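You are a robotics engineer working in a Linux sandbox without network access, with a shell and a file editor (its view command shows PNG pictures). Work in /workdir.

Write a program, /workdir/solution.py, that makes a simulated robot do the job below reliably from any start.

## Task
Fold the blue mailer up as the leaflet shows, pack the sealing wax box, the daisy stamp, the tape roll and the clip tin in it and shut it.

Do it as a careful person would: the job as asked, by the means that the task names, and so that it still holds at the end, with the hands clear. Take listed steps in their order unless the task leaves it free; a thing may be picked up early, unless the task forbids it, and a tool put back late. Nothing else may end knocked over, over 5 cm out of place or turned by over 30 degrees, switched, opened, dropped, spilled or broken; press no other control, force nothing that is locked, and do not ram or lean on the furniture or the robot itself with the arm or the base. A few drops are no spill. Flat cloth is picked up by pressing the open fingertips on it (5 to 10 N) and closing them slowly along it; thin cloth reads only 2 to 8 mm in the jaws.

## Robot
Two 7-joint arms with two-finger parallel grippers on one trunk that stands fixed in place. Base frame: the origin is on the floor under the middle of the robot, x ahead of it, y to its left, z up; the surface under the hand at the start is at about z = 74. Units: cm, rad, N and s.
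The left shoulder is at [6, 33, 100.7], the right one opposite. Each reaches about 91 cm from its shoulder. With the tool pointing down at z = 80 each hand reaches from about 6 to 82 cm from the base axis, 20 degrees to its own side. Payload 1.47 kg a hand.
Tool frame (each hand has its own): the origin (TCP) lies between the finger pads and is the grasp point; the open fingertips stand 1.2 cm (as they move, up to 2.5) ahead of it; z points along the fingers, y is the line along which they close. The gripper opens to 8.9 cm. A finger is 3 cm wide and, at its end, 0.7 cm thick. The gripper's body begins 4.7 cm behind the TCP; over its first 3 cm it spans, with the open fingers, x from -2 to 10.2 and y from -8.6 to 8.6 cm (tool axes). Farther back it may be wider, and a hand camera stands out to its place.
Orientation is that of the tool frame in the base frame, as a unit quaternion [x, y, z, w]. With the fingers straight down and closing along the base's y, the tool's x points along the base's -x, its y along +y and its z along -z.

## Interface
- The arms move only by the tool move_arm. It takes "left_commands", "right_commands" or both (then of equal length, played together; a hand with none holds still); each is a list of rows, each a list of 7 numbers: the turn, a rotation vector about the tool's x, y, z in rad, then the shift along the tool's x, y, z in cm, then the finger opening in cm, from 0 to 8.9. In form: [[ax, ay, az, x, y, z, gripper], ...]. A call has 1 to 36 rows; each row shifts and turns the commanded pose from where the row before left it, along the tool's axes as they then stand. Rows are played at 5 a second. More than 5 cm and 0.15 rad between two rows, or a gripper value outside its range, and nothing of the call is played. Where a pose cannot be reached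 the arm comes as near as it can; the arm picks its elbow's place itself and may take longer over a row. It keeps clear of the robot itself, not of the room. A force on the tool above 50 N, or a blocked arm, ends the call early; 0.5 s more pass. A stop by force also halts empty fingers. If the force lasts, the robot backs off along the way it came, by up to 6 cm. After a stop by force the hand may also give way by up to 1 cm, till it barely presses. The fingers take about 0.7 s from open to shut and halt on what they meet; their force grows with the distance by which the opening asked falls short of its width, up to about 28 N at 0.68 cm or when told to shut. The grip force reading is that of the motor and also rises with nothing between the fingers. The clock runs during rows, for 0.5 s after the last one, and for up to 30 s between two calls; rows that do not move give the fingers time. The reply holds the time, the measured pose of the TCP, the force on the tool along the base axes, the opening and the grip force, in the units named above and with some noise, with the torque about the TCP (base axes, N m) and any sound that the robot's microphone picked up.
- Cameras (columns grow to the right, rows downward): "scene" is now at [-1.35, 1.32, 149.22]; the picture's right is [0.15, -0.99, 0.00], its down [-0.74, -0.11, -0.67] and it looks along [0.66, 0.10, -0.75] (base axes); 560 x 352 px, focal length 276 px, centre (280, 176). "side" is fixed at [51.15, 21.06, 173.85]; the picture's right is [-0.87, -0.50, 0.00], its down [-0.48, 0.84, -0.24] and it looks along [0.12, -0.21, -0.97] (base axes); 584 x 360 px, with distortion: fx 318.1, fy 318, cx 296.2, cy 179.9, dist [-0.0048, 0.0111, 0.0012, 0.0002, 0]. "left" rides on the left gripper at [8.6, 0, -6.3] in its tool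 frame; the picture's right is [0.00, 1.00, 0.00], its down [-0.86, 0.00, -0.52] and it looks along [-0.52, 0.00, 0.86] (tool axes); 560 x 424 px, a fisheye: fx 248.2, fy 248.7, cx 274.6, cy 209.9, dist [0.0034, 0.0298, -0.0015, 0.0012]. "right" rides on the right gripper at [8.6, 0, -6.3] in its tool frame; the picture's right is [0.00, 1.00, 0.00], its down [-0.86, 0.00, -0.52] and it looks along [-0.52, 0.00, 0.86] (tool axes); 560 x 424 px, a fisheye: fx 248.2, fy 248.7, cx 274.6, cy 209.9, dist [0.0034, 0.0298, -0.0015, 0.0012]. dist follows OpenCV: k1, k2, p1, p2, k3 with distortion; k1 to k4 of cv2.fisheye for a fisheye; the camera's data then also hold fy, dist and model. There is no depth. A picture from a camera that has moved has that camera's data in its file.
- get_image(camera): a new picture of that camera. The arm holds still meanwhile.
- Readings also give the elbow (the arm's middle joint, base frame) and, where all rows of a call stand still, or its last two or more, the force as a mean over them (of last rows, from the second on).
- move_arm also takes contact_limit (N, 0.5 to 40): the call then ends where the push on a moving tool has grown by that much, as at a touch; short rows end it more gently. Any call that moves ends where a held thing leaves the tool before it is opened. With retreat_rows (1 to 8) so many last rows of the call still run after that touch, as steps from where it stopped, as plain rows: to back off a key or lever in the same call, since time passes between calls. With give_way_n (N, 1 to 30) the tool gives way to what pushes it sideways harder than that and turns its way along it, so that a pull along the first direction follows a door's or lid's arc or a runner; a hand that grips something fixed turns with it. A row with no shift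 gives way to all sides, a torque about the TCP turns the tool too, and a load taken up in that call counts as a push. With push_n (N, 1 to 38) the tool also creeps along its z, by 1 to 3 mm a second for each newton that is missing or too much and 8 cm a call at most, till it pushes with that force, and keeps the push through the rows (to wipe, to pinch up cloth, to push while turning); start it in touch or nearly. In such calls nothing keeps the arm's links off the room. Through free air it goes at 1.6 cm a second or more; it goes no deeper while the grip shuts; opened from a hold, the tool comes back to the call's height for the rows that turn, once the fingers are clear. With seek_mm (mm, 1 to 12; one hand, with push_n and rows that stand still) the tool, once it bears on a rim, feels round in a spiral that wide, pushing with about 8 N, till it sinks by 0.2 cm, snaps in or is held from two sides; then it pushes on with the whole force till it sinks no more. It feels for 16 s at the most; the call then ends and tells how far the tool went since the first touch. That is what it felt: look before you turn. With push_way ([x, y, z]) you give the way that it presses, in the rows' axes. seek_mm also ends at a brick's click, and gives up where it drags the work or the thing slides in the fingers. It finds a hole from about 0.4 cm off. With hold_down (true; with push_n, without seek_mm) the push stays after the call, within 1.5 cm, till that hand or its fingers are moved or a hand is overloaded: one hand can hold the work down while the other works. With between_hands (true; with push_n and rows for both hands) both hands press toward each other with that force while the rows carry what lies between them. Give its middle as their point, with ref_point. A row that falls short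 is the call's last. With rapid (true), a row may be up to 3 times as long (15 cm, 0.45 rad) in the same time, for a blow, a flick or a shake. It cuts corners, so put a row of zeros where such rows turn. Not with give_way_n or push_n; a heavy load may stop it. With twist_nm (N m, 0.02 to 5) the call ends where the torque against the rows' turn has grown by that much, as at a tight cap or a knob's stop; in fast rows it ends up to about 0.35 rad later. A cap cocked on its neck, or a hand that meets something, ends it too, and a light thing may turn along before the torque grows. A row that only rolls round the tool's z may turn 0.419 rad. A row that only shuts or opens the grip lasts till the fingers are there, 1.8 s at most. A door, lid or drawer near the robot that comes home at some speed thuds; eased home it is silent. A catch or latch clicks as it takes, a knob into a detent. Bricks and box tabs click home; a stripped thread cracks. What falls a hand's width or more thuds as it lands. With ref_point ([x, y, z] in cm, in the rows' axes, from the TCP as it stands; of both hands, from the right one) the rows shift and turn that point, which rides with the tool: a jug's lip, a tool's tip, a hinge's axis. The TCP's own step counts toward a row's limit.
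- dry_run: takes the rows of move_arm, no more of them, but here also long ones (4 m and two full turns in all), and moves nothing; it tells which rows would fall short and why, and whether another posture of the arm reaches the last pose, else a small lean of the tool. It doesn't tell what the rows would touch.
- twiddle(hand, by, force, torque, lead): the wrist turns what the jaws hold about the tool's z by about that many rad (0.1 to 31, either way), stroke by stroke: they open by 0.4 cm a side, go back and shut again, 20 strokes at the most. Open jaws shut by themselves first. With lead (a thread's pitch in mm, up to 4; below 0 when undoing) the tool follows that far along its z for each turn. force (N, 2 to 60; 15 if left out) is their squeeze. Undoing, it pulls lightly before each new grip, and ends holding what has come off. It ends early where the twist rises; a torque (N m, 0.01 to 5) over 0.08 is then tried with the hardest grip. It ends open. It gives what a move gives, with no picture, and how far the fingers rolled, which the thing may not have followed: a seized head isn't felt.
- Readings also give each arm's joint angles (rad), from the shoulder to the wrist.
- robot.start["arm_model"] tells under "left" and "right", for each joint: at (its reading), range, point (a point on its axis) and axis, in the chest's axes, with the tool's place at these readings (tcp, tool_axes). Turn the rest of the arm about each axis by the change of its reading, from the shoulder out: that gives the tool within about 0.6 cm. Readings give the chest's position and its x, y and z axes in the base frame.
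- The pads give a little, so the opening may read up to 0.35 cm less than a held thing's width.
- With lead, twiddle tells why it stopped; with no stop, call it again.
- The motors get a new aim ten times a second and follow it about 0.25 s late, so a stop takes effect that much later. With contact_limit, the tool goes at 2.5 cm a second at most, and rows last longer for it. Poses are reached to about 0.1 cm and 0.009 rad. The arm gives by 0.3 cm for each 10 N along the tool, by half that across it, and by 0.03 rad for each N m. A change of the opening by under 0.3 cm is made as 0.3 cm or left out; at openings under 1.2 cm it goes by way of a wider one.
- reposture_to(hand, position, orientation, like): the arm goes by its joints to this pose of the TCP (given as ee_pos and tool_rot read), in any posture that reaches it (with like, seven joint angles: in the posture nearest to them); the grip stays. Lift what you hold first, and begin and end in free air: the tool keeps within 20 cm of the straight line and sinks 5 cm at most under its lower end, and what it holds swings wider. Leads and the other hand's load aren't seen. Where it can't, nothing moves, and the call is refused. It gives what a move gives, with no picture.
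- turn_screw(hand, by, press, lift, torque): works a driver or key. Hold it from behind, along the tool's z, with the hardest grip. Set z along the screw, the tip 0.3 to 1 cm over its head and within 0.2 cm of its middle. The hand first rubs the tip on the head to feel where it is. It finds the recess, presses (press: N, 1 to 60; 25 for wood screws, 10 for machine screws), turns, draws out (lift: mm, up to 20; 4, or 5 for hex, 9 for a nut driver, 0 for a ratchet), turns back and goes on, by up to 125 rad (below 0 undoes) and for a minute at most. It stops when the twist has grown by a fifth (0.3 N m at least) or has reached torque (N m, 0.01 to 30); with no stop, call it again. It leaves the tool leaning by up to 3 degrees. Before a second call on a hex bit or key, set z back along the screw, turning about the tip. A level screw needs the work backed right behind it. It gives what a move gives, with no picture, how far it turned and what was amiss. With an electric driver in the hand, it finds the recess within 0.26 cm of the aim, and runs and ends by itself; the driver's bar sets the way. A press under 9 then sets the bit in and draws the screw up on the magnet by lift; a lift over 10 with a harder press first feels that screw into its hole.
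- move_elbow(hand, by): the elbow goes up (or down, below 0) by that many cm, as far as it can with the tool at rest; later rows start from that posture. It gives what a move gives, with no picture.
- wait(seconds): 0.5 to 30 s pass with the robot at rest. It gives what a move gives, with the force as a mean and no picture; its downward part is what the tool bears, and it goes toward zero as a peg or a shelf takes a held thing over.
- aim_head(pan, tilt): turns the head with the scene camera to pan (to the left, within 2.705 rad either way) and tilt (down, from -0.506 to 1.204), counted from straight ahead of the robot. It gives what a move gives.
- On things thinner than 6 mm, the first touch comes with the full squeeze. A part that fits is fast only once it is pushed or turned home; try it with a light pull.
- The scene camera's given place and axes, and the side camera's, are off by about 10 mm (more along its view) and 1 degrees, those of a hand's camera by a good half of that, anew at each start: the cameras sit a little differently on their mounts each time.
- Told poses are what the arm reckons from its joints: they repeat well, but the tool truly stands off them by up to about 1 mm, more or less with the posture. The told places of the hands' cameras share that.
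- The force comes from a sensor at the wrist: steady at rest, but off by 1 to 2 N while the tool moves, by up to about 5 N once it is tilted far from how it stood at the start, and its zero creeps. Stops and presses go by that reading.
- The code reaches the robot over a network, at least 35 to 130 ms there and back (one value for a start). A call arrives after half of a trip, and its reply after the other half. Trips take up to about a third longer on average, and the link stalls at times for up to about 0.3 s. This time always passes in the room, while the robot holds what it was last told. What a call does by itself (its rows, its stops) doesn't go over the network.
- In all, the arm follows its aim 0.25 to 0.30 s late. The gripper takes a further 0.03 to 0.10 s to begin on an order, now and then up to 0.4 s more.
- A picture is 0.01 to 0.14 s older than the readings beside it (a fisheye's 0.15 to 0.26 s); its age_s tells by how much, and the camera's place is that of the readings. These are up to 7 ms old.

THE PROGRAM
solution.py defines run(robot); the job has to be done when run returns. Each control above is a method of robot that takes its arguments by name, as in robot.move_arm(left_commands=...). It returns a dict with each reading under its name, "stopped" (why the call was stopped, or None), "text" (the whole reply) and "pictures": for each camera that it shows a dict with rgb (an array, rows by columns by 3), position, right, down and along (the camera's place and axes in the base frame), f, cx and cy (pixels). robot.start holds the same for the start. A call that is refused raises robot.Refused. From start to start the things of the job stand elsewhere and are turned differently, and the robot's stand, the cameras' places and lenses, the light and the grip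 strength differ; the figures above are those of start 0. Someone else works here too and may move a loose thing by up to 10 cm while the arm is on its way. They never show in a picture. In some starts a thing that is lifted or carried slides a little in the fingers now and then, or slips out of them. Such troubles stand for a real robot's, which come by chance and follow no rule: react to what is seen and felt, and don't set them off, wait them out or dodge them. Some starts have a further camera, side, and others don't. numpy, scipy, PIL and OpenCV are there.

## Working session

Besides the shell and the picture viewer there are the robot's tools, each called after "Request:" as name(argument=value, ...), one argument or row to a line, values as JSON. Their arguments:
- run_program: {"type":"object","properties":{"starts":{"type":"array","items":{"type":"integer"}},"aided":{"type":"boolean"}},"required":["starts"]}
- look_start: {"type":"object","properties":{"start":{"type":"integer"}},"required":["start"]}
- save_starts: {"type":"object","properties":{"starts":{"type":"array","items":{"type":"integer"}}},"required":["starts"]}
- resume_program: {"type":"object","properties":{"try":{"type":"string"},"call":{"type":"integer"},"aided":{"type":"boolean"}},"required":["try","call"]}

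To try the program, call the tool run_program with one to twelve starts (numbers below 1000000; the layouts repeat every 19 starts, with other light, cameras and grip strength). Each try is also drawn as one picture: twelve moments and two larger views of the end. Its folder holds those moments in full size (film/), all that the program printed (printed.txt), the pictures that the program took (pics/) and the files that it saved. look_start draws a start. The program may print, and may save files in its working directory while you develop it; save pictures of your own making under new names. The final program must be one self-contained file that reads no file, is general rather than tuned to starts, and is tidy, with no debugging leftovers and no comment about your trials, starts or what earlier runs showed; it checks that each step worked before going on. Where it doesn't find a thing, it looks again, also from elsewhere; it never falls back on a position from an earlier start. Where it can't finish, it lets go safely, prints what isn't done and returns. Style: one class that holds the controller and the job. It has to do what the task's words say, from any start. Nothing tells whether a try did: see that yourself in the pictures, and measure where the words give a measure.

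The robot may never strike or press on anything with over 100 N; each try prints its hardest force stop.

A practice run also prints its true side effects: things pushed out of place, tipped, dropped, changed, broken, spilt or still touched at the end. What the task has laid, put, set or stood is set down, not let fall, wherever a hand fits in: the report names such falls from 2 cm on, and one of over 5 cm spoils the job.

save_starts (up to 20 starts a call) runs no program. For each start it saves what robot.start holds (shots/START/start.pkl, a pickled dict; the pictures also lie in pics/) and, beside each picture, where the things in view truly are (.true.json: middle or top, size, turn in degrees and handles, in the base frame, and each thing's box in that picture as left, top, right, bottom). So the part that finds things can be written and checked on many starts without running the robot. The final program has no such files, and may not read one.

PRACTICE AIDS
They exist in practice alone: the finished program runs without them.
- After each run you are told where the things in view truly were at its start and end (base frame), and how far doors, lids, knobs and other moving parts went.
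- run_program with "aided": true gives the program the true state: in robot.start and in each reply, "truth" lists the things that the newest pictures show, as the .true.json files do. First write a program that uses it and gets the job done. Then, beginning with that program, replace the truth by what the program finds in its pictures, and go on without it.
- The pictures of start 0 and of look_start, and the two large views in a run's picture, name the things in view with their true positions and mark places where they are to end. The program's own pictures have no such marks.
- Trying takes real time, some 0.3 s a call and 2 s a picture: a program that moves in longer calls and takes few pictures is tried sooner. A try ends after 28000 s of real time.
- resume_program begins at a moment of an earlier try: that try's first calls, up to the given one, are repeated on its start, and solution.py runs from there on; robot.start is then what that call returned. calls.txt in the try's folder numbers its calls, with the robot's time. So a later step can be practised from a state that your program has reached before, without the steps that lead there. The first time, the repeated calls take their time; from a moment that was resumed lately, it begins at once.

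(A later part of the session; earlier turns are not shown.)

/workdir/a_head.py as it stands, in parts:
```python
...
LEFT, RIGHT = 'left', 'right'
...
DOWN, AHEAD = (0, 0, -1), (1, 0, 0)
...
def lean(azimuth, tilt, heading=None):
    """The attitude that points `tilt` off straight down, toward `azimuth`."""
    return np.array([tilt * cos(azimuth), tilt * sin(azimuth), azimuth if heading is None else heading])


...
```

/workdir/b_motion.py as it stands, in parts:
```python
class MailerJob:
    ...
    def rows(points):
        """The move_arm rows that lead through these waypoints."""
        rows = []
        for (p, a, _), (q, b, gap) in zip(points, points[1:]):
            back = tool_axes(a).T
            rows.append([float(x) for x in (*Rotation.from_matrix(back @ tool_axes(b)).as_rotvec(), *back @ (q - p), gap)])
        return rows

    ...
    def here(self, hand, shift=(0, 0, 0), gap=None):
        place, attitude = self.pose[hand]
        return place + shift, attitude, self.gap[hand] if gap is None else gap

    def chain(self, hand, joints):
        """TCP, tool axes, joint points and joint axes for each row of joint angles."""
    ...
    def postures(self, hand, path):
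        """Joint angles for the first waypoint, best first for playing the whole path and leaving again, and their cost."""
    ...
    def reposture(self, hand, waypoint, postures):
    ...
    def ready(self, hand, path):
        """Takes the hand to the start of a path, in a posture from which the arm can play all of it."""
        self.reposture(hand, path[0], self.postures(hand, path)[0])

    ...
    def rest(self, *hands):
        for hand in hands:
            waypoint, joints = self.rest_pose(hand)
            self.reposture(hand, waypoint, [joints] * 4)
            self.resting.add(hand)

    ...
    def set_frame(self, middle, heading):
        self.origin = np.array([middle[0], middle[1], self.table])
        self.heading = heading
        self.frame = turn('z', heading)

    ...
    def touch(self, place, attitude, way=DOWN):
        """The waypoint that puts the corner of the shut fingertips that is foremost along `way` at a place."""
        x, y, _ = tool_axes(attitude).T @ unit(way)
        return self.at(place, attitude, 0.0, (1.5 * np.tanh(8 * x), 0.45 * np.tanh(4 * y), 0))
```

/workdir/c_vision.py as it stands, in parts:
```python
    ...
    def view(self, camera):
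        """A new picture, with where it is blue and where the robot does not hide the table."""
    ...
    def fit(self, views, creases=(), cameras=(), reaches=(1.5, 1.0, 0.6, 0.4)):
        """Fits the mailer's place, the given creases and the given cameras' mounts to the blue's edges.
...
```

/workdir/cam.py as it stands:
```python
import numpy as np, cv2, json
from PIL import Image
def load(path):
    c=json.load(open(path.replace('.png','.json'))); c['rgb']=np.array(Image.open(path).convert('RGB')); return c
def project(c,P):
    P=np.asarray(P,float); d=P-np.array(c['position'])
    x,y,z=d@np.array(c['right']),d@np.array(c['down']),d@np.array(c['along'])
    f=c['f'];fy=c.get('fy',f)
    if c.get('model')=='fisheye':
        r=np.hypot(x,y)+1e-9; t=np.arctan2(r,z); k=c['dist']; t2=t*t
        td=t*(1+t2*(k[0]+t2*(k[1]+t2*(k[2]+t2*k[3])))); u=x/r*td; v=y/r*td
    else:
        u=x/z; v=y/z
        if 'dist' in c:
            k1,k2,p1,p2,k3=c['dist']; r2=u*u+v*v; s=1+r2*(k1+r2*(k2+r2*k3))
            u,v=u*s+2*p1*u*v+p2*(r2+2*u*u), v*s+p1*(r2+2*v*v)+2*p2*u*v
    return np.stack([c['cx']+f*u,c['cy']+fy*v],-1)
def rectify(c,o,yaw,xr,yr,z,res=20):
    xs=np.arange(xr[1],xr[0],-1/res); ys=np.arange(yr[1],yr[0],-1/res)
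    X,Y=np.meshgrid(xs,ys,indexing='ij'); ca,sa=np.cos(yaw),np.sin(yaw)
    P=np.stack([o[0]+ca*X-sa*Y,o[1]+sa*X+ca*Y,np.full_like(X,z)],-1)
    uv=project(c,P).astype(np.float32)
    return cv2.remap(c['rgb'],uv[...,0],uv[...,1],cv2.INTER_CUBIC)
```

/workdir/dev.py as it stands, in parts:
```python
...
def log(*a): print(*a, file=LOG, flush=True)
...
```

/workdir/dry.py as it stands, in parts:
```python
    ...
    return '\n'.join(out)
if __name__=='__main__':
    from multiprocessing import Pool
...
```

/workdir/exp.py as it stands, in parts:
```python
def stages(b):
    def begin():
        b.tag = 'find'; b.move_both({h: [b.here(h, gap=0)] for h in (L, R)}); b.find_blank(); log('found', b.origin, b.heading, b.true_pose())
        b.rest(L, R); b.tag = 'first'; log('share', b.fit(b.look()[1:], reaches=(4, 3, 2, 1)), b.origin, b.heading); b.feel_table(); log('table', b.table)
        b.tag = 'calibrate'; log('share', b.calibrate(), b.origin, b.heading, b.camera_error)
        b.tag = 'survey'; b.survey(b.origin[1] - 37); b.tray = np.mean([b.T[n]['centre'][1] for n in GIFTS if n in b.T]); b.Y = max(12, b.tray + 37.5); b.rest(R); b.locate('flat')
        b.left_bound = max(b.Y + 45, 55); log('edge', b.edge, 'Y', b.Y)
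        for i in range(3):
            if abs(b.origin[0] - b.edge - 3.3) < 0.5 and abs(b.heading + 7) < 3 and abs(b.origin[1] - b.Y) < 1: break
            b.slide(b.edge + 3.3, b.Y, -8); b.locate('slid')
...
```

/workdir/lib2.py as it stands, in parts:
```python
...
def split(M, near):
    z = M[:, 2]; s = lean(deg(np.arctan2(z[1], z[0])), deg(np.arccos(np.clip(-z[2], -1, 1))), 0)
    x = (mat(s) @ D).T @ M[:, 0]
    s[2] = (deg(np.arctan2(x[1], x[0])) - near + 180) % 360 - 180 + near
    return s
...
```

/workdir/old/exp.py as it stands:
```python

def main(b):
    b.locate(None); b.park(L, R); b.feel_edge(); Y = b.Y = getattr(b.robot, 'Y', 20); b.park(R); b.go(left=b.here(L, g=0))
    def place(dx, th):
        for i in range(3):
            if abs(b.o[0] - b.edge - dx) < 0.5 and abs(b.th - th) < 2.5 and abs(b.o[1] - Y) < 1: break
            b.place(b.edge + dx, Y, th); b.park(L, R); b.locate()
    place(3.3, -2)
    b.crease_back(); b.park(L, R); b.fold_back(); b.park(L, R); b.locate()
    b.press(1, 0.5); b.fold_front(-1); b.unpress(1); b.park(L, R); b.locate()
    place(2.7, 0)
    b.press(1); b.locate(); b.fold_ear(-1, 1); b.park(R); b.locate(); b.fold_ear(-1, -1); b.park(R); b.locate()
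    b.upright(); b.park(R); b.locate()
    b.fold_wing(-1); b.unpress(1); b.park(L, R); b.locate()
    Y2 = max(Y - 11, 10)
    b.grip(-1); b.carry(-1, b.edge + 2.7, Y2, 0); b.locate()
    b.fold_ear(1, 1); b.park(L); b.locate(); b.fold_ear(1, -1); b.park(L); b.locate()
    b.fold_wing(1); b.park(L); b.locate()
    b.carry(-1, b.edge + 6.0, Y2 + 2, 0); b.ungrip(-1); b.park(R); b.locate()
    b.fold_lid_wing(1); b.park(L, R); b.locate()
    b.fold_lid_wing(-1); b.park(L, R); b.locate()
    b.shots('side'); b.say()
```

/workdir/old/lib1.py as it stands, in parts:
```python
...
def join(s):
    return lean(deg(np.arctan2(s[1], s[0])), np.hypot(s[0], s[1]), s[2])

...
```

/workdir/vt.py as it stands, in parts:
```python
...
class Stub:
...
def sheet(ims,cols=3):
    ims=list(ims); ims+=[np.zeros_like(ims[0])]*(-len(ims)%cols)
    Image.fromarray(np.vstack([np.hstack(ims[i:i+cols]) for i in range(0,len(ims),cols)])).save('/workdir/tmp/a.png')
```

```bash
cd /workdir; sed -n '/== back/,$p' runs/052_start14/log.txt | cut -c1-200 | head -32 | grep -v "ready r.*0.0 0.0 0.0 0.0 0.0 0.0 0.0"; tail -4 runs/052_start14/log.txt | cut -c1-300; for s in 7 4; do sed -n '/== wings/,$p' runs/052_start$s/log.txt | grep -v -E " ready |locate|!!"| cut -c1-150; done
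```

```text
== back after call 66
#67 crease_back ready l [-0.2 0.7 0.3 1.4 -0.2 1.4 0.0] off 0.0 cost [0.0 0.0 0.0 0.0 0.0 0.0 0.0 0.1 0.1] 
#68 crease_back ready r [0.4 0.8 0.9 1.9 -2.0 0.6 1.8] off 0.0 cost [0.0 0.1 0.0 0.0 0.0 0.0 0.0 0.7 0.6] 
#69 crease_back: L[7.8 3.0 1.3] F[0.5 -0.1 -0.1] R[-15.0 -5.0 -2.9] F[-0.3 -0.1 -0.1] | [0.0 0.0 0.0] y0 t0 
#70 crease_back: L[8.0 3.1 0.6] F[-1.9 -0.4 10.8] R[-10.8 -5.1 -2.9] F[-1.3 -0.3 -0.2] | [0.3 -0.1 0.1] y0 t1 
#71 crease_back: R[-17.0 -14.0 12.9] F[0.0 0.0 0.1] | [1.0 -0.2 2.5] y1 t27 back 27
#72 crease_back: L[2.8 3.0 18.6] F[0.1 -0.2 0.0] | [1.0 -0.2 2.5] y1 t27 
#75 fold_back ready l [0.2 0.1 -0.1 2.2 0.0 0.6 -1.5] off 0.0 cost [0.0 1.0 1.3 0.0 0.0 0.0 0.0 0.3 0.5] 
#76 fold_back ready r [-0.3 0.5 0.7 2.0 1.3 0.8 -0.6] off 0.0 cost [0.0 0.0 0.0 0.0 0.0 0.0 0.9 0.4 0.4] 
#77 fold_back: L[1.7 -5.0 6.1] F[0.2 -0.2 -0.1] R[17.8 -19.1 11.3] F[-0.1 0.3 0.4] | [1.0 -0.2 2.5] y1 t27 
#78 fold_back: L[-1.2 -5.0 0.7] F[1.8 0.3 14.5] | [0.3 -0.2 0.0] y1 t0 
#79 fold_back: R[18.0 -10.7 5.2] F[2.0 -3.7 1.3] | [-0.5 0.2 0.0] y8 t0 back 28
#80 fold_back: R[1.8 -4.8 1.3] F[0.4 -1.6 1.4] | [-0.9 0.4 0.4] y11 t10 back 56, Rlid wing 54
#81 wait:  | [-0.9 0.4 0.4] y11 t9 
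#82 fold_back: R[12.3 -19.9 5.6] F[0.2 -0.1 0.4] | [-0.9 0.4 0.4] y11 t10 back 28, Rlid wing 29
#83 fold_back: L[-1.2 -5.1 12.3] F[0.1 0.2 -0.1] R[5.1 -27.0 19.7] F[0.0 0.0 0.4] | [-0.9 0.4 0.0] y11 t0 lid -2
#84 rest left off 0.5 None
#89 locate [50.5  30.8  74.07] 3.0 tilt 0 clock 178.5
== front after call 89
#90 front ready l [0.0 -0.1 -0.2 2.3 0.4 1.0 1.2] off 0.0 cost [0.0 0.0 0.0 0.0 0.0 0.0 0.0 0.1 0.1] 
#91 front: L[3.2 3.1 1.4] F[0.0 0.1 0.2] | [0.0 0.0 0.0] y0 t0 
#92 pin_floor: L[3.1 3.0 0.6] F[-0.2 -1.5 15.5] | [0.1 -0.0 0.0] y0 t0 
#93 fold_front ready r [0.9 0.5 0.3 2.3 0.5 -0.6 -0.5] off 0.0 cost [0.0 0.0 0.0 0.0 0.3 0.0 0.0 0.5 0.5] 
#94 fold_front: R[-2.6 -5.0 1.7] F[-12.3 -5.8 19.8] | [0.6 -0.0 0.0] y3 t0 Rfront ear -18, front 147, Lfront ear -18
#95 wait:  | [0.6 -0.0 0.0] y3 t0 Rfront ear -72, front 162, Lfront ear -72
#96 fold_front: R[-11.8 -10.1 10.8] F[-0.3 -0.1 0.2] | [0.6 -0.0 0.0] y3 t0 front 92, Lfront ear -37, Rfront ear -37
#100 locate [51.1  30.8  74.07] 6.0 tilt 0 clock 206.8
#101 front: L[2.2 3.0 1.2] F[0.1 0.1 0.0] | [-0.3 -0.1 0.7] y1 t7 
#102 pin_floor: L[-0.0 3.1 0.6] F[0.6 -0.2 16.0] | [-0.4 -0.1 0.0] y1 t0 
#105 locate [50.7  30.7  74.07] 7.0 tilt 0 clock 211.2
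== right_ears after call 105
REFUSED reposture_to it found no way there; nothing moved
REFUSED reposture_to it found no way there; nothing moved
REFUSED reposture_to it found no way there; nothing moved
STOP the right arm found no way to its next place
#105 STOP: L[0.4 3.1 0.6] F[0.6 -0.1 16.0] R[-2.4 -30.6 30.6] F[-0.2 -0.2 0.1] | [0.0 0.0 0.0] y0 t0 
== wings after call 301
#303 hold_lid: R[7.5 -3.8 15.7] F[0.4 0.8 2.0] g0.21 | [0.0 0.0 0.0] y0 t0 
#305 fold_lid_wing: L[4.1 4.9 11.7] F[-0.2 0.7 0.2] | [-0.2 -0.1 0.0] y0 t0 Llid wing 164, lid -11
#306 wait:  | [-0.2 -0.1 0.0] y0 t0 
#307 fold_lid_wing: L[3.2 13.4 24.5] F[0.5 -0.2 -0.6] | [-0.2 -0.1 0.0] y0 t0 Llid wing 96
#308 release_lid: R[9.3 -6.9 25.5] F[-0.4 -0.2 0.2] g3.99 | [-0.2 -0.1 0.0] y0 t0 
#316 hold_lid: L[7.7 3.8 15.6] F[0.6 -0.9 2.2] g0.21 | [0.0 0.1 0.0] y0 t0 
#318 fold_lid_wing: R[4.4 -4.8 11.8] F[-0.7 -1.0 0.3] | [-0.1 0.2 0.0] y0 t0 Rlid wing 163
#319 wait:  | [0.0 0.1 0.0] y0 t0 
#320 fold_lid_wing: R[3.5 -13.5 24.5] F[-0.3 0.2 -0.2] | [0.0 0.1 0.0] y0 t0 Rlid wing 95
#321 release_lid: L[9.7 6.8 25.2] F[0.2 0.5 -0.4] g3.99 | [0.0 0.1 0.0] y0 t0 
== lower after call 327
#329 hold_lid: L[8.0 3.8 15.5] F[-0.2 0.3 -0.1] g0.21 | [0.1 0.1 0.0] y0 t0 lid -13
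#330 lower_lid: L[0.4 3.7 8.6] F[1.1 -0.2 -0.1] g0.21 | [4.4 0.0 0.0] y0 t0 lid 72, back 91
#331 wait:  | [4.4 0.0 0.0] y0 t0 
#332 lower_lid: L[3.3 3.8 13.3] F[0.7 -0.4 -1.0] g0.21 | [4.4 0.0 0.0] y0 t0 lid 41
#333 release_lid: L[-7.3 6.8 20.8] F[0.6 -0.2 -0.3] g3.99 | [0.3 -0.1 0.0] y0 t0 
== bend after call 338
#340 bend_tuck: R[-7.4 0.2 7.1] F[-0.3 -0.6 1.5] | [0.0 0.0 0.0] y0 t0 lid 85
#342 back_up: L[7.3 -0.1 5.9] F[0.6 0.4 0.1] | [0.0 0.0 0.0] y0 t0 
#343 back_up: L[5.8 -0.1 5.9] F[1.4 1.0 0.4] | [-0.1 0.0 0.0] y0 t0 
#344 bend_tuck: R[-6.9 0.0 5.3] F[-3.1 -1.5 4.1] | [0.0 0.0 0.0] y0 t0 tuck flap 41, lid 88
#345 bend_tuck: R[-11.7 -1.3 18.9] F[-0.6 -0.3 1.0] | [-0.1 0.0 0.0] y0 t0 lid 55, tuck flap 17
#346 let_be: L[8.1 9.7 19.9] F[0.5 0.5 -0.2] | [-0.1 0.0 0.0] y0 t0 
== tuck after call 352
#354 back_up: L[7.3 -0.3 5.9] F[0.2 0.6 0.0] | [0.0 0.0 0.0] y0 t0 
#355 back_up: L[5.8 -0.3 5.9] F[1.0 0.7 0.3] | [-0.1 0.0 0.0] y0 t0 
#357 tuck_in: R[-8.9 -0.3 14.3] F[-0.5 -0.6 1.1] | [-0.2 0.0 0.0] y0 t0 
#358 tuck_in: R[-8.2 -0.1 13.9] F[-2.6 -0.6 2.3] | [-0.1 0.0 0.0] y0 t0 tuck flap 20
#359 tuck_in: R[-8.4 -0.1 12.8] F[-3.4 -0.8 2.5] | [-0.1 0.0 0.0] y0 t0 tuck flap 32
#360 tuck_in: R[-8.0 -0.1 11.7] F[-3.9 -0.6 2.2] | [-0.1 0.0 0.0] y0 t0 tuck flap 49, back 90, lid 54
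#361 tuck_in: R[-7.3 -0.1 10.7] F[-2.9 0.3 2.0] | [-0.2 0.0 0.0] y0 t0 tuck flap 67, lid 51
#362 tuck_in: R[-6.3 -0.1 9.6] F[-2.2 -0.5 1.6] | [-0.2 0.0 0.0] y0 t0 tuck flap 85
#363 tuck_in: R[-5.1 -0.1 8.8] F[-3.2 -0.6 1.8] | [-0.2 0.0 0.0] y0 t0 tuck flap 106
#364 tuck_in: R[-4.9 -0.2 8.9] F[-3.0 1.3 1.7] | [-0.2 0.0 0.0] y1 t0 tuck flap 114
#365 tuck_in: R[-5.4 -0.3 8.2] F[-2.3 -0.1 1.9] | [-0.2 -0.1 0.0] y1 t0 tuck flap 116, lid 56
#366 tuck_in: R[-5.9 -0.4 7.5] F[-2.4 -0.4 1.7] | [-0.2 -0.1 0.0] y1 t0 tuck flap 115, lid 62
#367 tuck_in: R[-6.1 -0.4 6.3] F[-2.0 -0.7 1.2] | [-0.2 -0.1 0.0] y1 t0 lid 69
#368 tuck_in: R[-2.2 0.2 10.3] F[-0.7 -0.4 0.7] | [-0.3 -0.1 0.0] y1 t0 tuck flap 103, front 90
#369 tuck_in: R[-2.3 0.2 5.8] F[-0.5 -0.5 2.6] | [-0.2 0.0 0.0] y1 t0 lid 92, tuck flap 88
#370 tuck_in: R[-2.3 0.4 20.3] F[-0.3 -0.3 0.7] | [-0.2 0.0 0.0] y1 t0 
#371 let_be: L[8.1 9.6 19.9] F[0.3 -0.4 0.0] | [-0.2 0.0 0.0] y1 t0 
#377 : L[-4.8 20.1 30.5] F[-0.0 -0.1 0.0] R[-5.4 -19.9 30.6] F[-0.5 0.1 0.3] | [0.0 0.0 0.0] y0 t0 
gifts [('seali', '[0.2 -4.6 1.1]', 0, 0), ('daisy', '[-1.8 -0.5 1.2]', 0, 0), ('tape ', '[-1.7 4.2 1.1]', -71, 0), ('clip ', '[2.4 2.3 1.1]', -60, 0)]
{'front': 89.7, 'left front ear': 89.5, 'right front ear': 89.5, 'left wall': 89.6, 'left wall top': 88.0, 'right inner wall': 91.7, 'left inner wall'
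== wings after call 278
#280 hold_lid: R[7.1 -3.6 15.8] F[-0.4 -0.2 2.3] g0.2 | [0.0 0.0 0.1] y0 t0 
#282 fold_lid_wing: L[3.8 4.8 11.8] F[-0.9 0.2 -0.2] | [-0.1 -0.2 0.1] y0 t0 Llid wing 161
#283 wait:  | [-0.1 -0.2 0.1] y0 t0 
#284 fold_lid_wing: L[3.0 13.4 24.3] F[-0.0 0.7 -0.6] | [-0.1 -0.2 0.1] y0 t0 Llid wing 94
#285 release_lid: R[8.5 -6.7 25.6] F[-0.5 -0.7 -0.2] g4.0 | [-0.1 -0.2 0.1] y0 t0 
#293 hold_lid: L[7.4 3.8 15.7] F[-0.4 -0.4 1.1] g0.2 | [-0.0 0.2 0.1] y0 t0 
#295 fold_lid_wing: R[4.1 -5.0 11.8] F[-1.8 -1.8 -0.4] | [-0.0 0.2 0.1] y0 t0 Rlid wing 161
#296 wait:  | [-0.0 0.2 0.1] y0 t0 
#297 fold_lid_wing: R[3.1 -13.5 24.5] F[-0.9 -0.9 -0.7] | [-0.0 0.2 0.1] y0 t0 Rlid wing 94
#298 release_lid: L[9.0 6.9 25.4] F[-0.0 0.2 -0.8] g4.0 | [-0.0 0.2 0.1] y0 t0 
== lower after call 304
#306 hold_lid: L[7.4 3.7 15.7] F[0.4 -0.9 1.8] g0.2 | [0.1 0.1 0.1] y0 t0 
#307 lower_lid: L[0.1 3.7 8.6] F[-0.3 -0.8 0.2] g0.2 | [4.2 -0.0 0.1] y0 t0 lid 72, back 91
#308 wait:  | [4.2 -0.0 0.1] y0 t0 
#309 lower_lid: L[3.2 3.8 13.3] F[-0.6 0.3 -0.5] g0.2 | [4.2 0.1 0.1] y0 t0 tuck flap -0, lid 40
#310 release_lid: L[-7.3 6.7 20.9] F[0.1 0.3 -0.5] g4.0 | [0.2 0.1 0.1] y0 t0 
== bend after call 315
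#317 bend_tuck: R[-7.4 0.2 7.2] F[0.1 -0.6 0.7] | [0.0 0.0 0.1] y0 t0 tuck flap 1, lid 85
#319 back_up: L[7.2 -0.3 5.8] F[0.2 0.3 -0.4] | [0.0 0.0 0.1] y0 t0 
#320 back_up: L[5.8 -0.2 6.0] F[1.1 1.6 1.4] | [-0.2 -0.0 0.1] y0 t0 
#321 bend_tuck: R[-7.0 0.1 5.4] F[-4.4 -2.1 1.8] | [-0.1 -0.0 0.1] y0 t0 tuck flap 43, lid 88
#322 bend_tuck: R[-11.8 -1.3 18.8] F[-0.5 -1.7 -0.9] | [-0.3 -0.0 0.1] y0 t0 lid 56, tuck flap 19
#323 let_be: L[8.0 9.6 19.7] F[0.1 0.6 -0.4] | [-0.3 -0.0 0.1] y0 t0 
== tuck after call 329
#331 back_up: L[7.3 -0.1 6.0] F[0.1 0.5 -0.2] | [0.0 0.0 0.1] y0 t0 
#332 back_up: L[5.9 -0.2 6.0] F[0.7 1.1 1.8] | [0.0 -0.1 0.1] y0 t0 
#334 tuck_in: R[-9.0 -0.2 14.2] F[-1.2 -1.7 -0.8] | [-0.2 -0.1 0.1] y0 t0 
#335 tuck_in: R[-8.4 0.1 13.7] F[-3.8 -1.6 0.6] | [-0.1 -0.0 0.1] y0 t0 tuck flap 22
#336 tuck_in: R[-8.4 0.1 12.8] F[-4.5 -2.2 0.5] | [-0.1 -0.0 0.1] y0 t0 tuck flap 35, lid 54
#337 tuck_in: R[-8.1 0.1 11.7] F[-4.8 -1.9 0.6] | [-0.1 -0.0 0.1] y0 t0 tuck flap 50
#338 tuck_in: R[-7.3 0.0 10.7] F[-4.1 -1.8 0.1] | [-0.1 -0.0 0.1] y0 t0 tuck flap 69, lid 51
#339 tuck_in: R[-6.4 0.0 9.6] F[-3.1 -1.0 -0.5] | [-0.2 -0.0 0.1] y0 t0 tuck flap 86
#340 tuck_in: R[-5.2 0.0 8.7] F[-4.0 -1.5 0.4] | [-0.2 -0.0 0.1] y0 t0 tuck flap 106
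#341 tuck_in: R[-4.9 -0.1 8.9] F[-2.9 -1.2 0.4] | [-0.2 -0.0 0.1] y0 t0 tuck flap 115
#342 tuck_in: R[-5.4 -0.2 8.2] F[-2.7 -0.3 0.4] | [-0.2 -0.1 0.1] y0 t0 tuck flap 117, lid 56
#343 tuck_in: R[-6.0 -0.3 7.5] F[-2.2 -0.7 1.2] | [-0.2 -0.1 0.1] y0 t0 lid 61
#344 tuck_in: R[-6.3 -0.2 6.3] F[-1.9 -0.8 0.7] | [-0.2 -0.1 0.1] y0 t0 tuck flap 114, lid 68
#345 tuck_in: R[-2.3 0.4 10.3] F[-0.1 -0.3 0.1] | [-0.2 -0.1 0.1] y0 t0 tuck flap 103, front 90
#346 tuck_in: R[-2.3 0.4 5.9] F[-0.6 -0.4 1.4] | [-0.2 -0.0 0.1] y0 t0 lid 92, tuck flap 88
#347 tuck_in: R[-2.3 0.4 20.3] F[-0.4 -0.7 0.0] | [-0.2 -0.0 0.1] y0 t0 
#348 let_be: L[8.0 9.6 19.8] F[-0.0 0.1 -0.6] | [-0.2 -0.0 0.1] y0 t0 
#354 : L[-3.2 20.0 30.6] F[0.3 0.5 0.1] R[-2.5 -20.1 30.6] F[0.1 0.2 0.3] | [0.0 0.0 0.1] y0 t0 
gifts [('seali', '[-0.4 -4.6 1.2]', 3, 0), ('daisy', '[-2.0 -0.7 1.3]', -179, 0), ('tape ', '[-1.9 4.0 1.2]', 181, 0), ('clip ', '[2.6 2.0 1.2]', -117
{'front': 89.6, 'left front ear': 89.5, 'right front ear': 89.5, 'left wall': 89.6, 'left wall top': 88.2, 'left inner wall': 91.8, 'right wall': 89.6
```

```bash
cd /workdir
grep -E "locate" runs/052_start4/log.txt | cut -c1-60 | tail -14 | tr '\n' ';'; cp exp.py exp_main.py; cat >> exp.py <<'EOF'
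def stages(b):
    def back():
        b.ready(L, [b.touch((9.2, 3, 9), lean(180, 20, 0))])
        for az, tilt, v in ((22, 34, -4.5), (22, 26, -4.5), (30, 28, -4.5), (35, 30, -6), (35, 37, -6), (42, 36, -6), (42, 40, -4.5)):
            path = [b.touch((u, v, z), lean(az, tilt), AHEAD) for u, z in ((-15, 8), (-14, -1.8), (-9.8, -1.8))]
            P, cost = b.postures(R, path); pts = b.chain(R, P[:1])[2][0]
            log(az, tilt, v, 'cost', b.plan_note, 'q', P[0], 'elbow', pts[3], 'j5', pts[4], 'j6', pts[5], 'j7', pts[6])
            log('   ', b.robot.dry_run(right_commands=b.rows([b.here(R)] + path))['text'][:400])
            try: b.reposture(R, path[0], P[:2]); log('   OK', b.robot.dry_run(right_commands=b.rows([b.here(R)] + path))['text'][:300]); b.rest(R)
            except Unfinished: pass
    return [('back', back)]
EOF
./mk 052_start14 back; cp exp_main.py exp.py
```

```text
#185 locate [51.9  11.9  74.04] 0.0 tilt 0 clock 369.0;#189 locate [56.   11.9  74.04] 0.0 tilt 0 clock 371.8;#206 locate [56.1  11.8  74.04] 0.0 tilt 0 clock 405.4;#213 locate [53.3  15.   74.04] 0.0 tilt 0 clock 412.6;#227 locate [51.2  15.   74.04] -1.0 tilt 0 clock 441.4;#242 locate [51.2  15.   74.04] -1.0 tilt 0 clock 466.5;#257 locate [51.2  15.   74.04] -1.0 tilt 0 clock 492.3;#272 locate [51.2  15.   74.04] -1.0 tilt 0 clock 518.5;#278 locate [51.2  15.   74.04] -1.0 tilt 0 clock 524.6;#291 locate [51.1  14.8  74.04] -1.0 tilt 0 clock 551.6;#304 locate [51.1  15.   74.04] -1.0 tilt 0 clock 578.2;#315 locate [55.3  15.   74.04] -1.0 tilt 0 clock 602.3;#329 locate [55.   15.   74.04] -1.0 tilt 0 clock 633.6;#354 locate [54.8  15.   74.04] -1.0 tilt 0 clock 676.8;runs/052_start14 == back after call 66
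```

Request:
resume_program(
  try="052_start14",
  call=66,
  aided=true,
)

```text
start 14: the program ran to its end; ended at 141 s after 26 calls; force stops 0; side effects: none; picture: runs/053_start14/film.png
truly, at the start (base frame, cm): blue mailer middle [63.0, 30.3, 74.1], turned -101.0 degrees; sealing wax box middle [75.1, -4.2, 75.4], turned -14.0 degrees; blue mailer inside top [63.4, 30.2, 74.2], turned -101.0 degrees; daisy stamp middle [63.4, -10.3, 75.5], turned -107.0 degrees; tape roll middle [64.8, -2.4, 75.4], turned -100.0 degrees; clip tin middle [74.3, -12.2, 75.4], turned -85.0 degrees; blue mailer right front ear middle [52.7, 20.8, 74.1], turned to -0.0 degrees (shut 90.0, open 0.0); blue mailer front wall middle [54.8, 32.0, 74.1], turned to 0.0 degrees (shut 90.0, open 0.0); blue mailer right outer wall middle [60.7, 18.6, 74.1], turned to -0.0 degrees (shut 90.0, open 0.0); blue mailer right wall top middle [60.1, 15.6, 74.1], turned to 0.0 degrees (shut 90.0, open 0.0); blue mailer right inner wall middle [59.5, 12.6, 74.1], turned to 0.0 degrees (shut 90.0, open 0.0); blue mailer left front ear middle [57.1, 43.0, 74.1], turned to -0.0 degrees (shut 90.0, open 0.0); blue mailer right back ear middle [68.9, 17.6, 74.1], turned to 0.0 degrees (shut 90.0, open 0.0); blue mailer back wall middle [71.3, 28.6, 74.1], turned to -0.0 degrees (shut 90.0, open 0.0); blue mailer left outer wall middle [65.4, 42.0, 74.1], turned to -0.0 degrees (shut 90.0, open 0.0); blue mailer left wall top middle [66.0, 45.0, 74.1], turned to 0.0 degrees (shut 90.0, open 0.0)
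truly, at the end (base frame, cm): blue mailer middle [51.3, 30.3, 74.1], turned -98.0 degrees; sealing wax box middle [75.1, -4.2, 75.4], turned -14.0 degrees; blue mailer inside top [51.7, 30.2, 74.2], turned -98.0 degrees; daisy stamp middle [63.4, -10.3, 75.5], turned -107.0 degrees; tape roll middle [64.8, -2.4, 75.4], turned -100.0 degrees; clip tin middle [74.3, -12.2, 75.4], turned -85.0 degrees; blue mailer back wall middle [59.7, 29.1, 74.1], turned to -0.0 degrees (shut 90.0, open 0.0); blue mailer left back ear middle [61.1, 40.3, 74.1], turned to 0.0 degrees (shut 90.0, open 0.0); blue mailer lid middle [67.9, 27.9, 74.1], turned to 0.0 degrees (shut 90.0, open 0.0); blue mailer left lid wing middle [69.6, 38.1, 74.1], turned to 0.0 degrees (shut 90.0, open 0.0); blue mailer left outer wall middle [53.0, 42.1, 74.1], turned to -0.0 degrees (shut 90.0, open 0.0); blue mailer right back ear middle [57.9, 17.9, 74.1], turned to 0.0 degrees (shut 90.0, open 0.0); blue mailer left wall top middle [53.5, 45.2, 74.1], turned to 0.1 degrees (shut 90.0, open 0.0); blue mailer right lid wing middle [66.6, 17.6, 74.1], turned to 0.0 degrees (shut 90.0, open 0.0); blue mailer tuck flap middle [75.9, 26.7, 74.1], turned to -0.0 degrees (shut 90.0, open 0.0); blue mailer left inner wall middle [53.9, 48.2, 74.1], turned to -0.0 degrees (shut 90.0, open 0.0)
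truly, parts that move: blue mailer right front ear turns from 90 (shut) to 0 (open) degrees: -0 at the start, -0 to -0 on the way, 0 at the end; blue mailer front wall turns from 90 (shut) to 0 (open) degrees: 0 at the start, 0 to 0 on the way, 0 at the end; blue mailer right outer wall turns from 90 (shut) to 0 (open) degrees: -0 at the start, -0 to -0 on the way, -0 at the end; blue mailer right wall top turns from 90 (shut) to 0 (open) degrees: 0 at the start, 0 to 0.1 on the way, 0.1 at the end; blue mailer right inner wall turns from 90 (shut) to 0 (open) degrees: 0 at the start, 0 to 0 on the way, 0 at the end; blue mailer left front ear turns from 90 (shut) to 0 (open) degrees: -0 at the start, -0 to -0 on the way, 0 at the end; blue mailer right back ear turns from 90 (shut) to 0 (open) degrees: 0 at the start, 0 to 0 on the way, 0 at the end; blue mailer back wall turns from 90 (shut) to 0 (open) degrees: -0 at the start, -0 to -0 on the way, -0 at the end
```

```bash
cd /workdir && ./lg | grep -v "ready r" | cut -c1-330
```

```text
== /workdir/runs/053_start14
== back after call 66
#67 back ready l [-0.2 0.7 0.4 1.4 -0.2 1.4 0.0] off 0.0 cost [0.0 0.0 0.0 0.0 0.0 0.0 0.0 0.1 0.1] 
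22 34 -4.5 cost [ 0.    0.    0.    0.    0.04  0.    0.26  0.36 17.59] q [ 0.57  0.94  1.    1.6  -1.51  1.18  1.84] elbow [ 24.9  -15.67 115.81] j5 [ 23.18  17.64 104.82] j6 [ 23.18  17.64 104.82] j7 [25.07 25.67 95.66]
    right hand would fall short: row 1, 2 (row 1: the arm would meet the other arm; short by 4.6 cm and 0.122 rad; another posture of the arm reaches the last pose)
REFUSED reposture_to it found no way there; nothing moved
REFUSED reposture_to it found no way there; nothing moved
22 26 -4.5 cost [ 0.    0.    0.    0.    0.    0.    0.25  0.34 16.89] q [ 0.53  0.99  1.07  1.53 -1.4   1.2   1.7 ] elbow [ 26.03 -16.03 114.73] j5 [ 25.58  18.03 106.22] j6 [ 25.58  18.03 106.22] j7 [27.   26.15 97.06]
    right hand would fall short: row 1 (row 1: the arm would meet the other arm; short by 1.7 cm and 0.052 rad; another posture of the arm reaches the last pose)
REFUSED reposture_to it found no way there; nothing moved
REFUSED reposture_to it found no way there; nothing moved
30 28 -4.5 cost [ 0.    0.    0.    0.    0.    0.    0.11  0.32 17.05] q [ 0.59  0.82  0.85  1.63 -1.28  0.96  1.6 ] elbow [ 23.58 -16.54 118.19] j5 [ 25.67  16.1  105.41] j6 [ 25.67  16.1  105.41] j7 [26.85 24.77 96.74]
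    right hand would fall short: row 1 (row 1: the arm would meet the other arm; short by 0.7 cm and 0.017 rad; another posture of the arm reaches the last pose)
REFUSED reposture_to it found no way there; nothing moved
REFUSED reposture_to it found no way there; nothing moved
35 30 -6 cost [ 0.    0.    0.    0.    0.    0.    0.    0.33 17.22] q [ 0.66  0.66  0.65  1.77 -1.2   0.74  1.56] elbow [ 20.82 -17.35 121.23] j5 [ 25.57  13.29 104.76] j6 [ 25.57  13.29 104.76] j7 [26.49 22.3  96.39]
    every row is in reach
   OK every row is in reach
35 37 -6 cost [ 0.    0.    0.    0.    0.    0.    0.    0.38 17.85] q [ 0.67  0.66  0.65  1.82 -1.43  0.75  1.76] elbow [ 20.6  -17.35 121.38] j5 [ 24.23  12.77 103.7 ] j6 [ 24.23  12.77 103.7 ] j7 [25.01 21.54 95.07]
    every row is in reach
   OK every row is in reach
42 36 -6 cost [ 0.    0.    0.    0.    0.    0.    0.    0.39 17.76] q [ 0.71  0.6   0.54  1.86 -1.38  0.58  1.64] elbow [ 19.62 -17.76 122.34] j5 [ 25.76  11.19 103.45] j6 [ 25.76  11.19 103.45] j7 [25.87 20.41 95.27]
    every row is in reach
   OK every row is in reach
42 40 -4.5 cost [ 0.    0.    0.    0.    0.    0.    0.    0.42 18.13] q [ 0.64  0.68  0.66  1.82 -1.57  0.68  1.76] elbow [ 21.31 -17.46 120.95] j5 [ 25.25  12.33 102.79] j6 [ 25.25  12.33 102.79] j7 [25.34 21.4  94.44]
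    every row is in reach
   OK every row is in reach
```

```bash
cd /workdir && sed -n '/== pack/,/== wings/p' runs/052_start4/log.txt | grep -v "!!" | cut -c1-170 | head -24; grep -E "^#2(0[6-9]|1[0-3]) " runs/052_start4/log.txt | cut -c1-150; grep -E "plan|survey ready" runs/052_start7/log.txt | cut -c1-150
```

```text
== pack after call 213
#214 survey ready r [-0.5 0.5 1.1 1.5 -0.5 1.4 -2.5] off 0.0 cost [0.0 0.0 0.0 0.0 0.0 0.0 0.0 0.5 0.5] 
gift sealing wax box [68.3, -19.6, 75.4] -92.0 0
plan (np.float64(0.884916212395944), np.float64(88.0), 12) 9.351488238188832
#217 pack ready r [0.1 0.7 0.4 1.2 -0.5 1.3 -1.1] off 0.0 cost [0.0 0.0 0.0 0.0 0.0 0.0 0.0 0.2 0.4] 
#218 pack: R[14.9 -34.5 13.6] F[0.3 0.0 0.2] g5.56 | [0.0 0.0 0.1] y0 t0 
#220 pack: R[15.0 -34.5 1.6] F[-0.4 -0.3 0.6] g5.56 | [0.0 0.0 0.1] y0 t0 
#221 pack: R[15.0 -34.5 1.3] F[-0.1 0.2 0.3] g3.17 | [0.0 0.0 0.1] y0 t0 
#222 pack: R[0.5 -4.4 2.7] F[-0.4 -0.6 -0.7] g3.17 | [-2.1 0.0 0.1] y-1 t0 
#223 pack: R[0.4 -4.4 1.4] F[0.0 -0.3 0.5] g3.17 | [-2.1 0.0 0.1] y-1 t0 
#224 pack: R[-4.1 -21.9 17.2] F[0.2 -0.1 0.3] g3.64 | [-2.1 0.0 0.1] y-1 t0 
#227 locate [51.2  15.   74.04] -1.0 tilt 0 clock 441.4
gifts [('seali', '[-0.4 -4.4 1.2]', 1, 0), ('daisy', '[9.1 -24.2 1.5]', 176, 0), ('tape ', '[17.1 -23.8 1.4]', -177, 0), ('clip ', '[9.7 -35.2 1.4]', -162, 0)]
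#229 survey ready r [-0.5 0.5 1.0 1.5 -0.5 1.4 -2.5] off 0.0 cost [0.0 0.0 0.0 0.0 0.0 0.0 0.0 0.2 0.5] 
gift daisy stamp [59.9, -9.4, 75.5] 175.0 0
plan (np.float64(0.5558048390981238), np.float64(175.0), 12) 3.7335600124198995
#232 pack ready r [-0.2 0.4 0.7 1.9 -0.5 0.8 -2.3] off 0.0 cost [0.0 0.0 0.0 0.0 0.0 0.0 0.0 0.1 0.4] 
#233 pack: R[9.1 -24.3 13.8] F[0.0 -0.3 0.0] g5.36 | [0.0 0.0 0.1] y0 t0 
#235 pack: R[9.1 -24.3 1.7] F[-0.1 -0.4 0.1] g5.36 | [0.0 0.0 0.1] y0 t0 
#236 pack: R[9.1 -24.3 1.5] F[-0.1 -0.7 0.2] g3.01 | [0.0 0.0 0.1] y0 t0 
#237 pack: R[-2.0 -0.3 2.9] F[-0.1 -0.4 -0.1] g3.01 | [0.0 0.0 0.1] y0 t0 
#238 pack: R[-1.9 -0.4 1.5] F[-0.1 -0.6 0.8] g3.01 | [0.0 0.0 0.1] y0 t0 
#239 pack: R[-4.0 -22.0 17.3] F[0.3 -0.1 0.4] g3.53 | [0.0 0.0 0.1] y0 t0 
#242 locate [51.2  15.   74.04] -1.0 tilt 0 clock 466.5
#206 locate [56.1  11.8  74.04] 0.0 tilt 0 clock 405.4
#207 carry: R[-2.3 -8.9 2.6] F[-0.2 -1.1 0.3] g0.65 | [0.0 0.0 0.1] y0 t0 
#208 release_side: R[-0.5 -9.8 15.0] F[-0.4 -0.6 0.0] g2.45 | [0.0 0.0 0.1] y0 t0 
#213 locate [53.3  15.   74.04] 0.0 tilt 0 clock 412.6
#37 survey ready r [-0.9 0.9 1.6 1.6 -0.9 1.6 -2.4] off 0.0 cost [0.0 0.0 0.0 0.0 0.0 0.0 0.0 0.7 0.7] 
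#237 survey ready r [-0.9 0.8 1.5 1.6 -0.8 1.5 -2.5] off 0.0 cost [0.0 0.0 0.0 0.0 0.0 0.0 0.0 0.6 0.6] 
plan (np.float64(1.4135488510966616), np.float64(191.0), 12) 8.450845246228036
#252 survey ready r [-0.9 0.7 1.5 1.6 -0.7 1.5 -2.5] off 0.0 cost [0.0 0.0 0.0 0.0 0.0 0.0 0.0 0.3 0.6] 
plan (np.float64(1.0432540197066416), np.float64(98.0), 12) 12.72752937117423
#267 survey ready r [-0.9 0.7 1.4 1.6 -0.7 1.4 -2.6] off 0.0 cost [0.0 0.1 0.0 0.0 0.0 0.0 0.0 0.2 0.6] 
plan (np.float64(0.7357423299727788), np.int64(180), 12) 9.894439763429402
#282 survey ready r [-0.9 0.7 1.5 1.6 -0.7 1.5 -2.6] off 0.0 cost [0.0 0.0 0.0 0.0 0.0 0.0 0.0 0.2 0.6] 
plan (np.float64(0.7715504814508105), np.int64(180), 12) 14.558051805851644
```

```bash
cd /workdir && cat >> vt.py <<'EOF'
import base64
def records(run):
    d=glob.glob(f'/workdir/runs/{run}*')[0]; R=[pickle.loads(base64.b64decode(l)) for l in open(d+'/views.txt','rb')]
    files=sorted(glob.glob(d+'/pics/*.png'),key=lambda f:int(os.path.basename(f).split('_')[0])); k=0
    for r in R:
        while True:
            f=files[k]; k+=1
            if f.endswith(r['meta']['camera']+'.png'):
                rgb=np.array(Image.open(f).convert('RGB'))
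                if int(rgb.sum())==r['sum']: break
        r['meta']['rgb']=rgb; r['file']=f
    return R
def replay(run,i=None):
    """a job and its views, rebuilt with the current code"""
    i=int(glob.glob(f'/workdir/runs/{run}*')[0].split('start')[1])%19
    r=Stub(i); b=MailerJob(r); R=records(run)
    for x in R:
        r.pics[x['meta']['camera']]=x['meta']; b.reading=x['reading']; b.camera_error=x['state']['camera_error']; x['view']=b.view(x['meta']['camera'])
    b.table=R[-1]['state']['table']
    return b,R
NAMES={'front wall':'front','back wall':'back','tuck flap':'tuck'}
def tangles(T): return {NAMES.get(n[12:],n[12:].replace('outer ','')):t['now'] for n,t in T.items() if 'now' in t}
def tpose(T): m=T['blue mailer']; return np.array([*m['centre'][:2],(m['yaw']+180)%360-90])
EOF
python3 - <<'EOF'
import sys; sys.path.insert(0,'/workdir')
from vt import *
b,R=replay('052_start4'); ims=[]
for x in R:
    if 212<x['n']<228: print(x['n'],x['tag'],x['meta']['camera'],x['T']['sealing wax box']['centre'],tpose(x['T']))
for x in R:
    if x['tag'].startswith(('hover','survey ')): ims.append(cv2.resize(x['meta']['rgb'],(420,318)))
sheet(ims,4)
EOF
ls runs/052_start4/film
```

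```text
213  right [68.3, -19.6, 75.4] [53.3 15.   0. ]
216 survey sealing wax box right [68.3, -19.6, 75.4] [53.3 15.   0. ]
219 hover sealing wax box right [68.3, -19.6, 75.4] [53.3 15.   0. ]
226 packed scene [50.7, 10.6, 75.2] [51.2 15.  -1. ]
227 packed left [50.7, 10.6, 75.2] [51.2 15.  -1. ]
00_0s.png
01_42s.png
02_106s.png
03_174s.png
04_244s.png
05_329s.png
06_413s.png
07_465s.png
08_492s.png
09_519s.png
10_669s.png
11_677s.png
```

View /workdir/tmp/a.png

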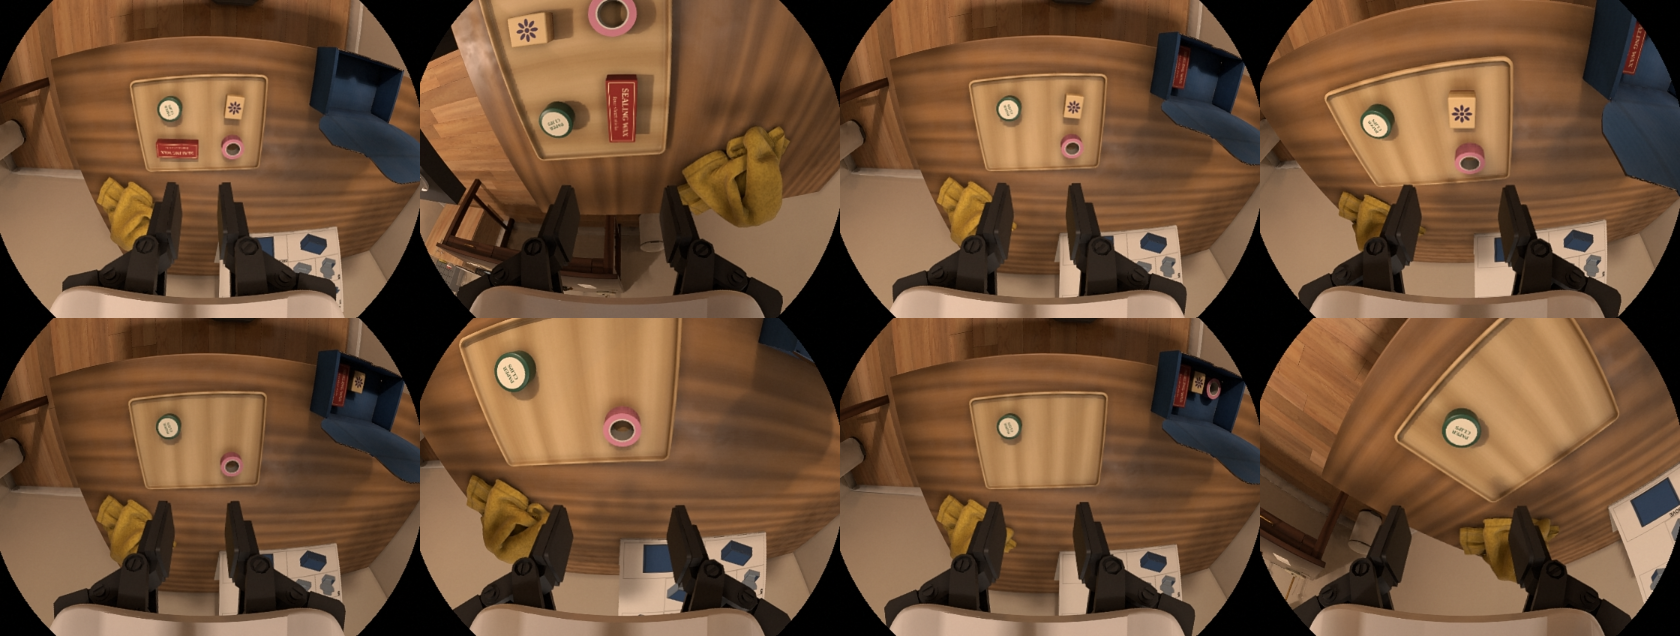

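```bash
cd /workdir
cat > tmp/t5.py <<'EOF'
import sys; sys.path.insert(0,'/workdir')
from vt import *
import itertools
def groups(R):
    G=[]
    for x in R:
        if x['meta']['camera']=='scene': G.append([x])
        elif G and x['n']==G[-1][-1]['n']+1: G[-1].append(x)
    return [g for g in G if g[0]['tag'] not in('find','first','calibrate') and not g[0]['tag'].startswith(('survey','hover'))]
if __name__=='__main__':
  for run in sys.argv[1:]:
    b,R=replay(run); prev={}
    for g in groups(R):
        x=g[-1]; st=x['state']; b.camera_error=st['camera_error']; ta=tangles(x['T']); tp=tpose(x['T'])
        b.angles=dict(st['angles']); b.set_frame(st['origin'],st['heading'])
        for w,a in(('back',-27),('front',-35)):
            if w in b.angles:
                for h in(LEFT,RIGHT): b.angles.setdefault(f'{h} {w} ear',a)
        locked=[n for n in b.angles if 'wall' in n or ('ear' in n and n.split()[0]+' wall' in b.angles) or (n in('front','back') and 'right wall' in b.angles)]
        b.angles.update({n:90 for n in locked})
        free=[n for n in b.angles if n not in locked]
        V=[y['view'] for y in g]; s=b.fit(V,free)
        e=np.r_[b.origin[:2],b.heading]-tp
        print(x['n'],x['tag'][:6],len(V),'%.2f'%s,e.round(1),' '.join(f"{n.replace('right ','R').replace('left ','L').replace(' ear','E').replace('lid wing','W')}:{b.angles[n]:.0f}/{ta.get(n,-99):.0f}" for n in free if abs(b.angles[n]-ta.get(n,0))>2.5))
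EOF
python3 tmp/t5.py 052_start7 052_start4
```

```text
44 flat 3 0.99 [ 0.1 -0.1 -0.1] 
55 slid 3 0.98 [ 0.1 -0.  -0.2] 
78 back 3 0.97 [ 0.1 -0.  -0.5] 
89 front 2 0.98 [ 0.2 -0.2 -0.5] LbackE:-27/-32
94  2 0.98 [ 0.2 -0.2 -0.3] LbackE:-27/-32
102 back e 2 0.98 [ 0.2 -0.2 -0.3] RbackE:95/90 LbackE:-26/-32
110 front  2 0.98 [ 0.2 -0.1 -0.7] RbackE:95/90 RfrontE:88/96 LbackE:-26/-32
118  2 0.98 [ 0.2 -0.1 -0.7] RbackE:95/90 RfrontE:88/96 LbackE:-26/-32
126  2 0.98 [ 0.2 -0.2 -0.7] RbackE:96/90 RfrontE:88/96 LbackE:-26/-32
134  2 0.98 [ 0.1 -0.2 -0.7] RbackE:95/90 RfrontE:88/96 LbackE:-26/-32
147 square 2 0.96 [ 0.1 -0.2 -0.5] lid:-1/-7 tuck:-2/4 back:88/91 RbackE:97/90 RfrontE:87/96 LbackE:-19/-32
155  2 1.00 [ 0.1 -0.2 -0.5] tuck:-0/4 RbackE:97/90 RfrontE:87/96 LbackE:-27/-32
163  2 0.99 [ 0.1 -0.2 -0.6] tuck:0/4 RbackE:95/90 RfrontE:87/96 LbackE:-27/-32
171  2 1.00 [ 0.1 -0.2 -0.6] tuck:0/4 RbackE:97/90 RfrontE:87/96 LbackE:-27/-32
189  2 0.89 [0.2 0.1 0.5] LbackE:1/-32
193  2 0.94 [0.2 0.1 0.4] 
201 back e 2 0.97 [0.3 0.  0.5] LbackE:97/90
209 front  2 0.97 [ 0.2 -0.   0.5] LbackE:95/90 LfrontE:89/96
213  2 0.97 [0.2 0.  0.6] LbackE:94/90 LfrontE:89/96
229  2 0.97 [ 0.2 -0.   0.4] 
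236  3 0.92 [ 0.2 -0.1 -0. ] 
250 packed 2 0.94 [ 0.2 -0.1  0.2] 
265 packed 2 0.94 [ 0.2 -0.1  0.2] 
280 packed 2 0.94 [ 0.2 -0.1  0.3] 
295 packed 2 0.96 [ 0.3 -0.1  0.2] 
301 full 3 0.92 [ 0.2 -0.1  0. ] 
314 wing 3 0.92 [ 0.1 -0.1 -0.2] LW:100/96
327 wing 3 0.94 [ 0.1 -0.  -0.3] LW:100/96 RW:101/95
338 lowere 3 0.92 [ 0.  -0.1  0. ] tuck:-3/0 RW:80/95
352 bent 3 0.96 [-0.1 -0.1 -0. ] LW:83/96 RW:89/95
377 shut 3 1.00 [ 0.  -0.2 -0.4] tuck:81/88 LW:88/96 RW:88/95
44 flat 3 1.00 [-0.   0.1 -0.3] 
55 slid 3 0.44 [-0.5  0.1 -1.7] tuck:-56/-0
66 slid 3 0.99 [ 0.   0.  -0.3] 
77 slid 3 1.00 [-0.   0.  -0.2] 
100 back 3 0.91 [-0.   0.1 -0.3] 
111 front 2 0.96 [-0.   0.  -0.7] tuck:-3/-0 LbackE:-27/-30
116  2 0.95 [ 0.   0.  -0.4] tuck:-3/-0
124 back e 2 0.96 [ 0.   0.  -0.3] tuck:-4/-0 LbackE:-28/-30
132 front  2 0.96 [0.  0.  0.3] tuck:-4/-0 RfrontE:88/92 LbackE:-28/-30 LfrontE:-40/-37
145 square 2 0.96 [-0.1 -0.   0.5] lid:-0/-4 tuck:-5/4 front:95/92 RfrontE:88/92
165  2 0.86 [0.2 0.2 0.8] LbackE:5/-30 LfrontE:-34/-37
169  2 0.93 [0.2 0.1 0.9] LfrontE:-34/-37
177 back e 2 0.95 [0.2 0.2 0.9] LbackE:95/89
185 front  2 0.93 [0.1 0.2 0.8] LbackE:96/89 LfrontE:88/96
189  2 0.96 [0.2 0.1 0.9] LbackE:94/89 LfrontE:89/96
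206  2 0.97 [0.1 0.  0.8] 
213  3 0.92 [ 0.1  0.1 -0. ] 
227 packed 2 0.94 [ 0.   0.1 -0.1] 
242 packed 2 0.94 [ 0.   0.1 -0.1] 
257 packed 2 0.94 [ 0.   0.1 -0.1] 
272 packed 2 0.93 [ 0.   0.1 -0.1] 
278 full 3 0.81 [ 0.1  0.1 -0.8] 
291 wing 3 0.87 [ 0.   0.2 -0.5] LW:97/94
304 wing 3 0.90 [ 0.   0.1 -0.5] RW:86/94
315 lowere 3 0.92 [-0.   0.   0.1] RW:88/94
329 bent 3 0.96 [-0.   0.   0.3] LW:84/94 RW:88/94
354 shut 3 0.98 [-0.1  0.   0.3] tuck:82/88 LW:88/94 RW:88/94
```

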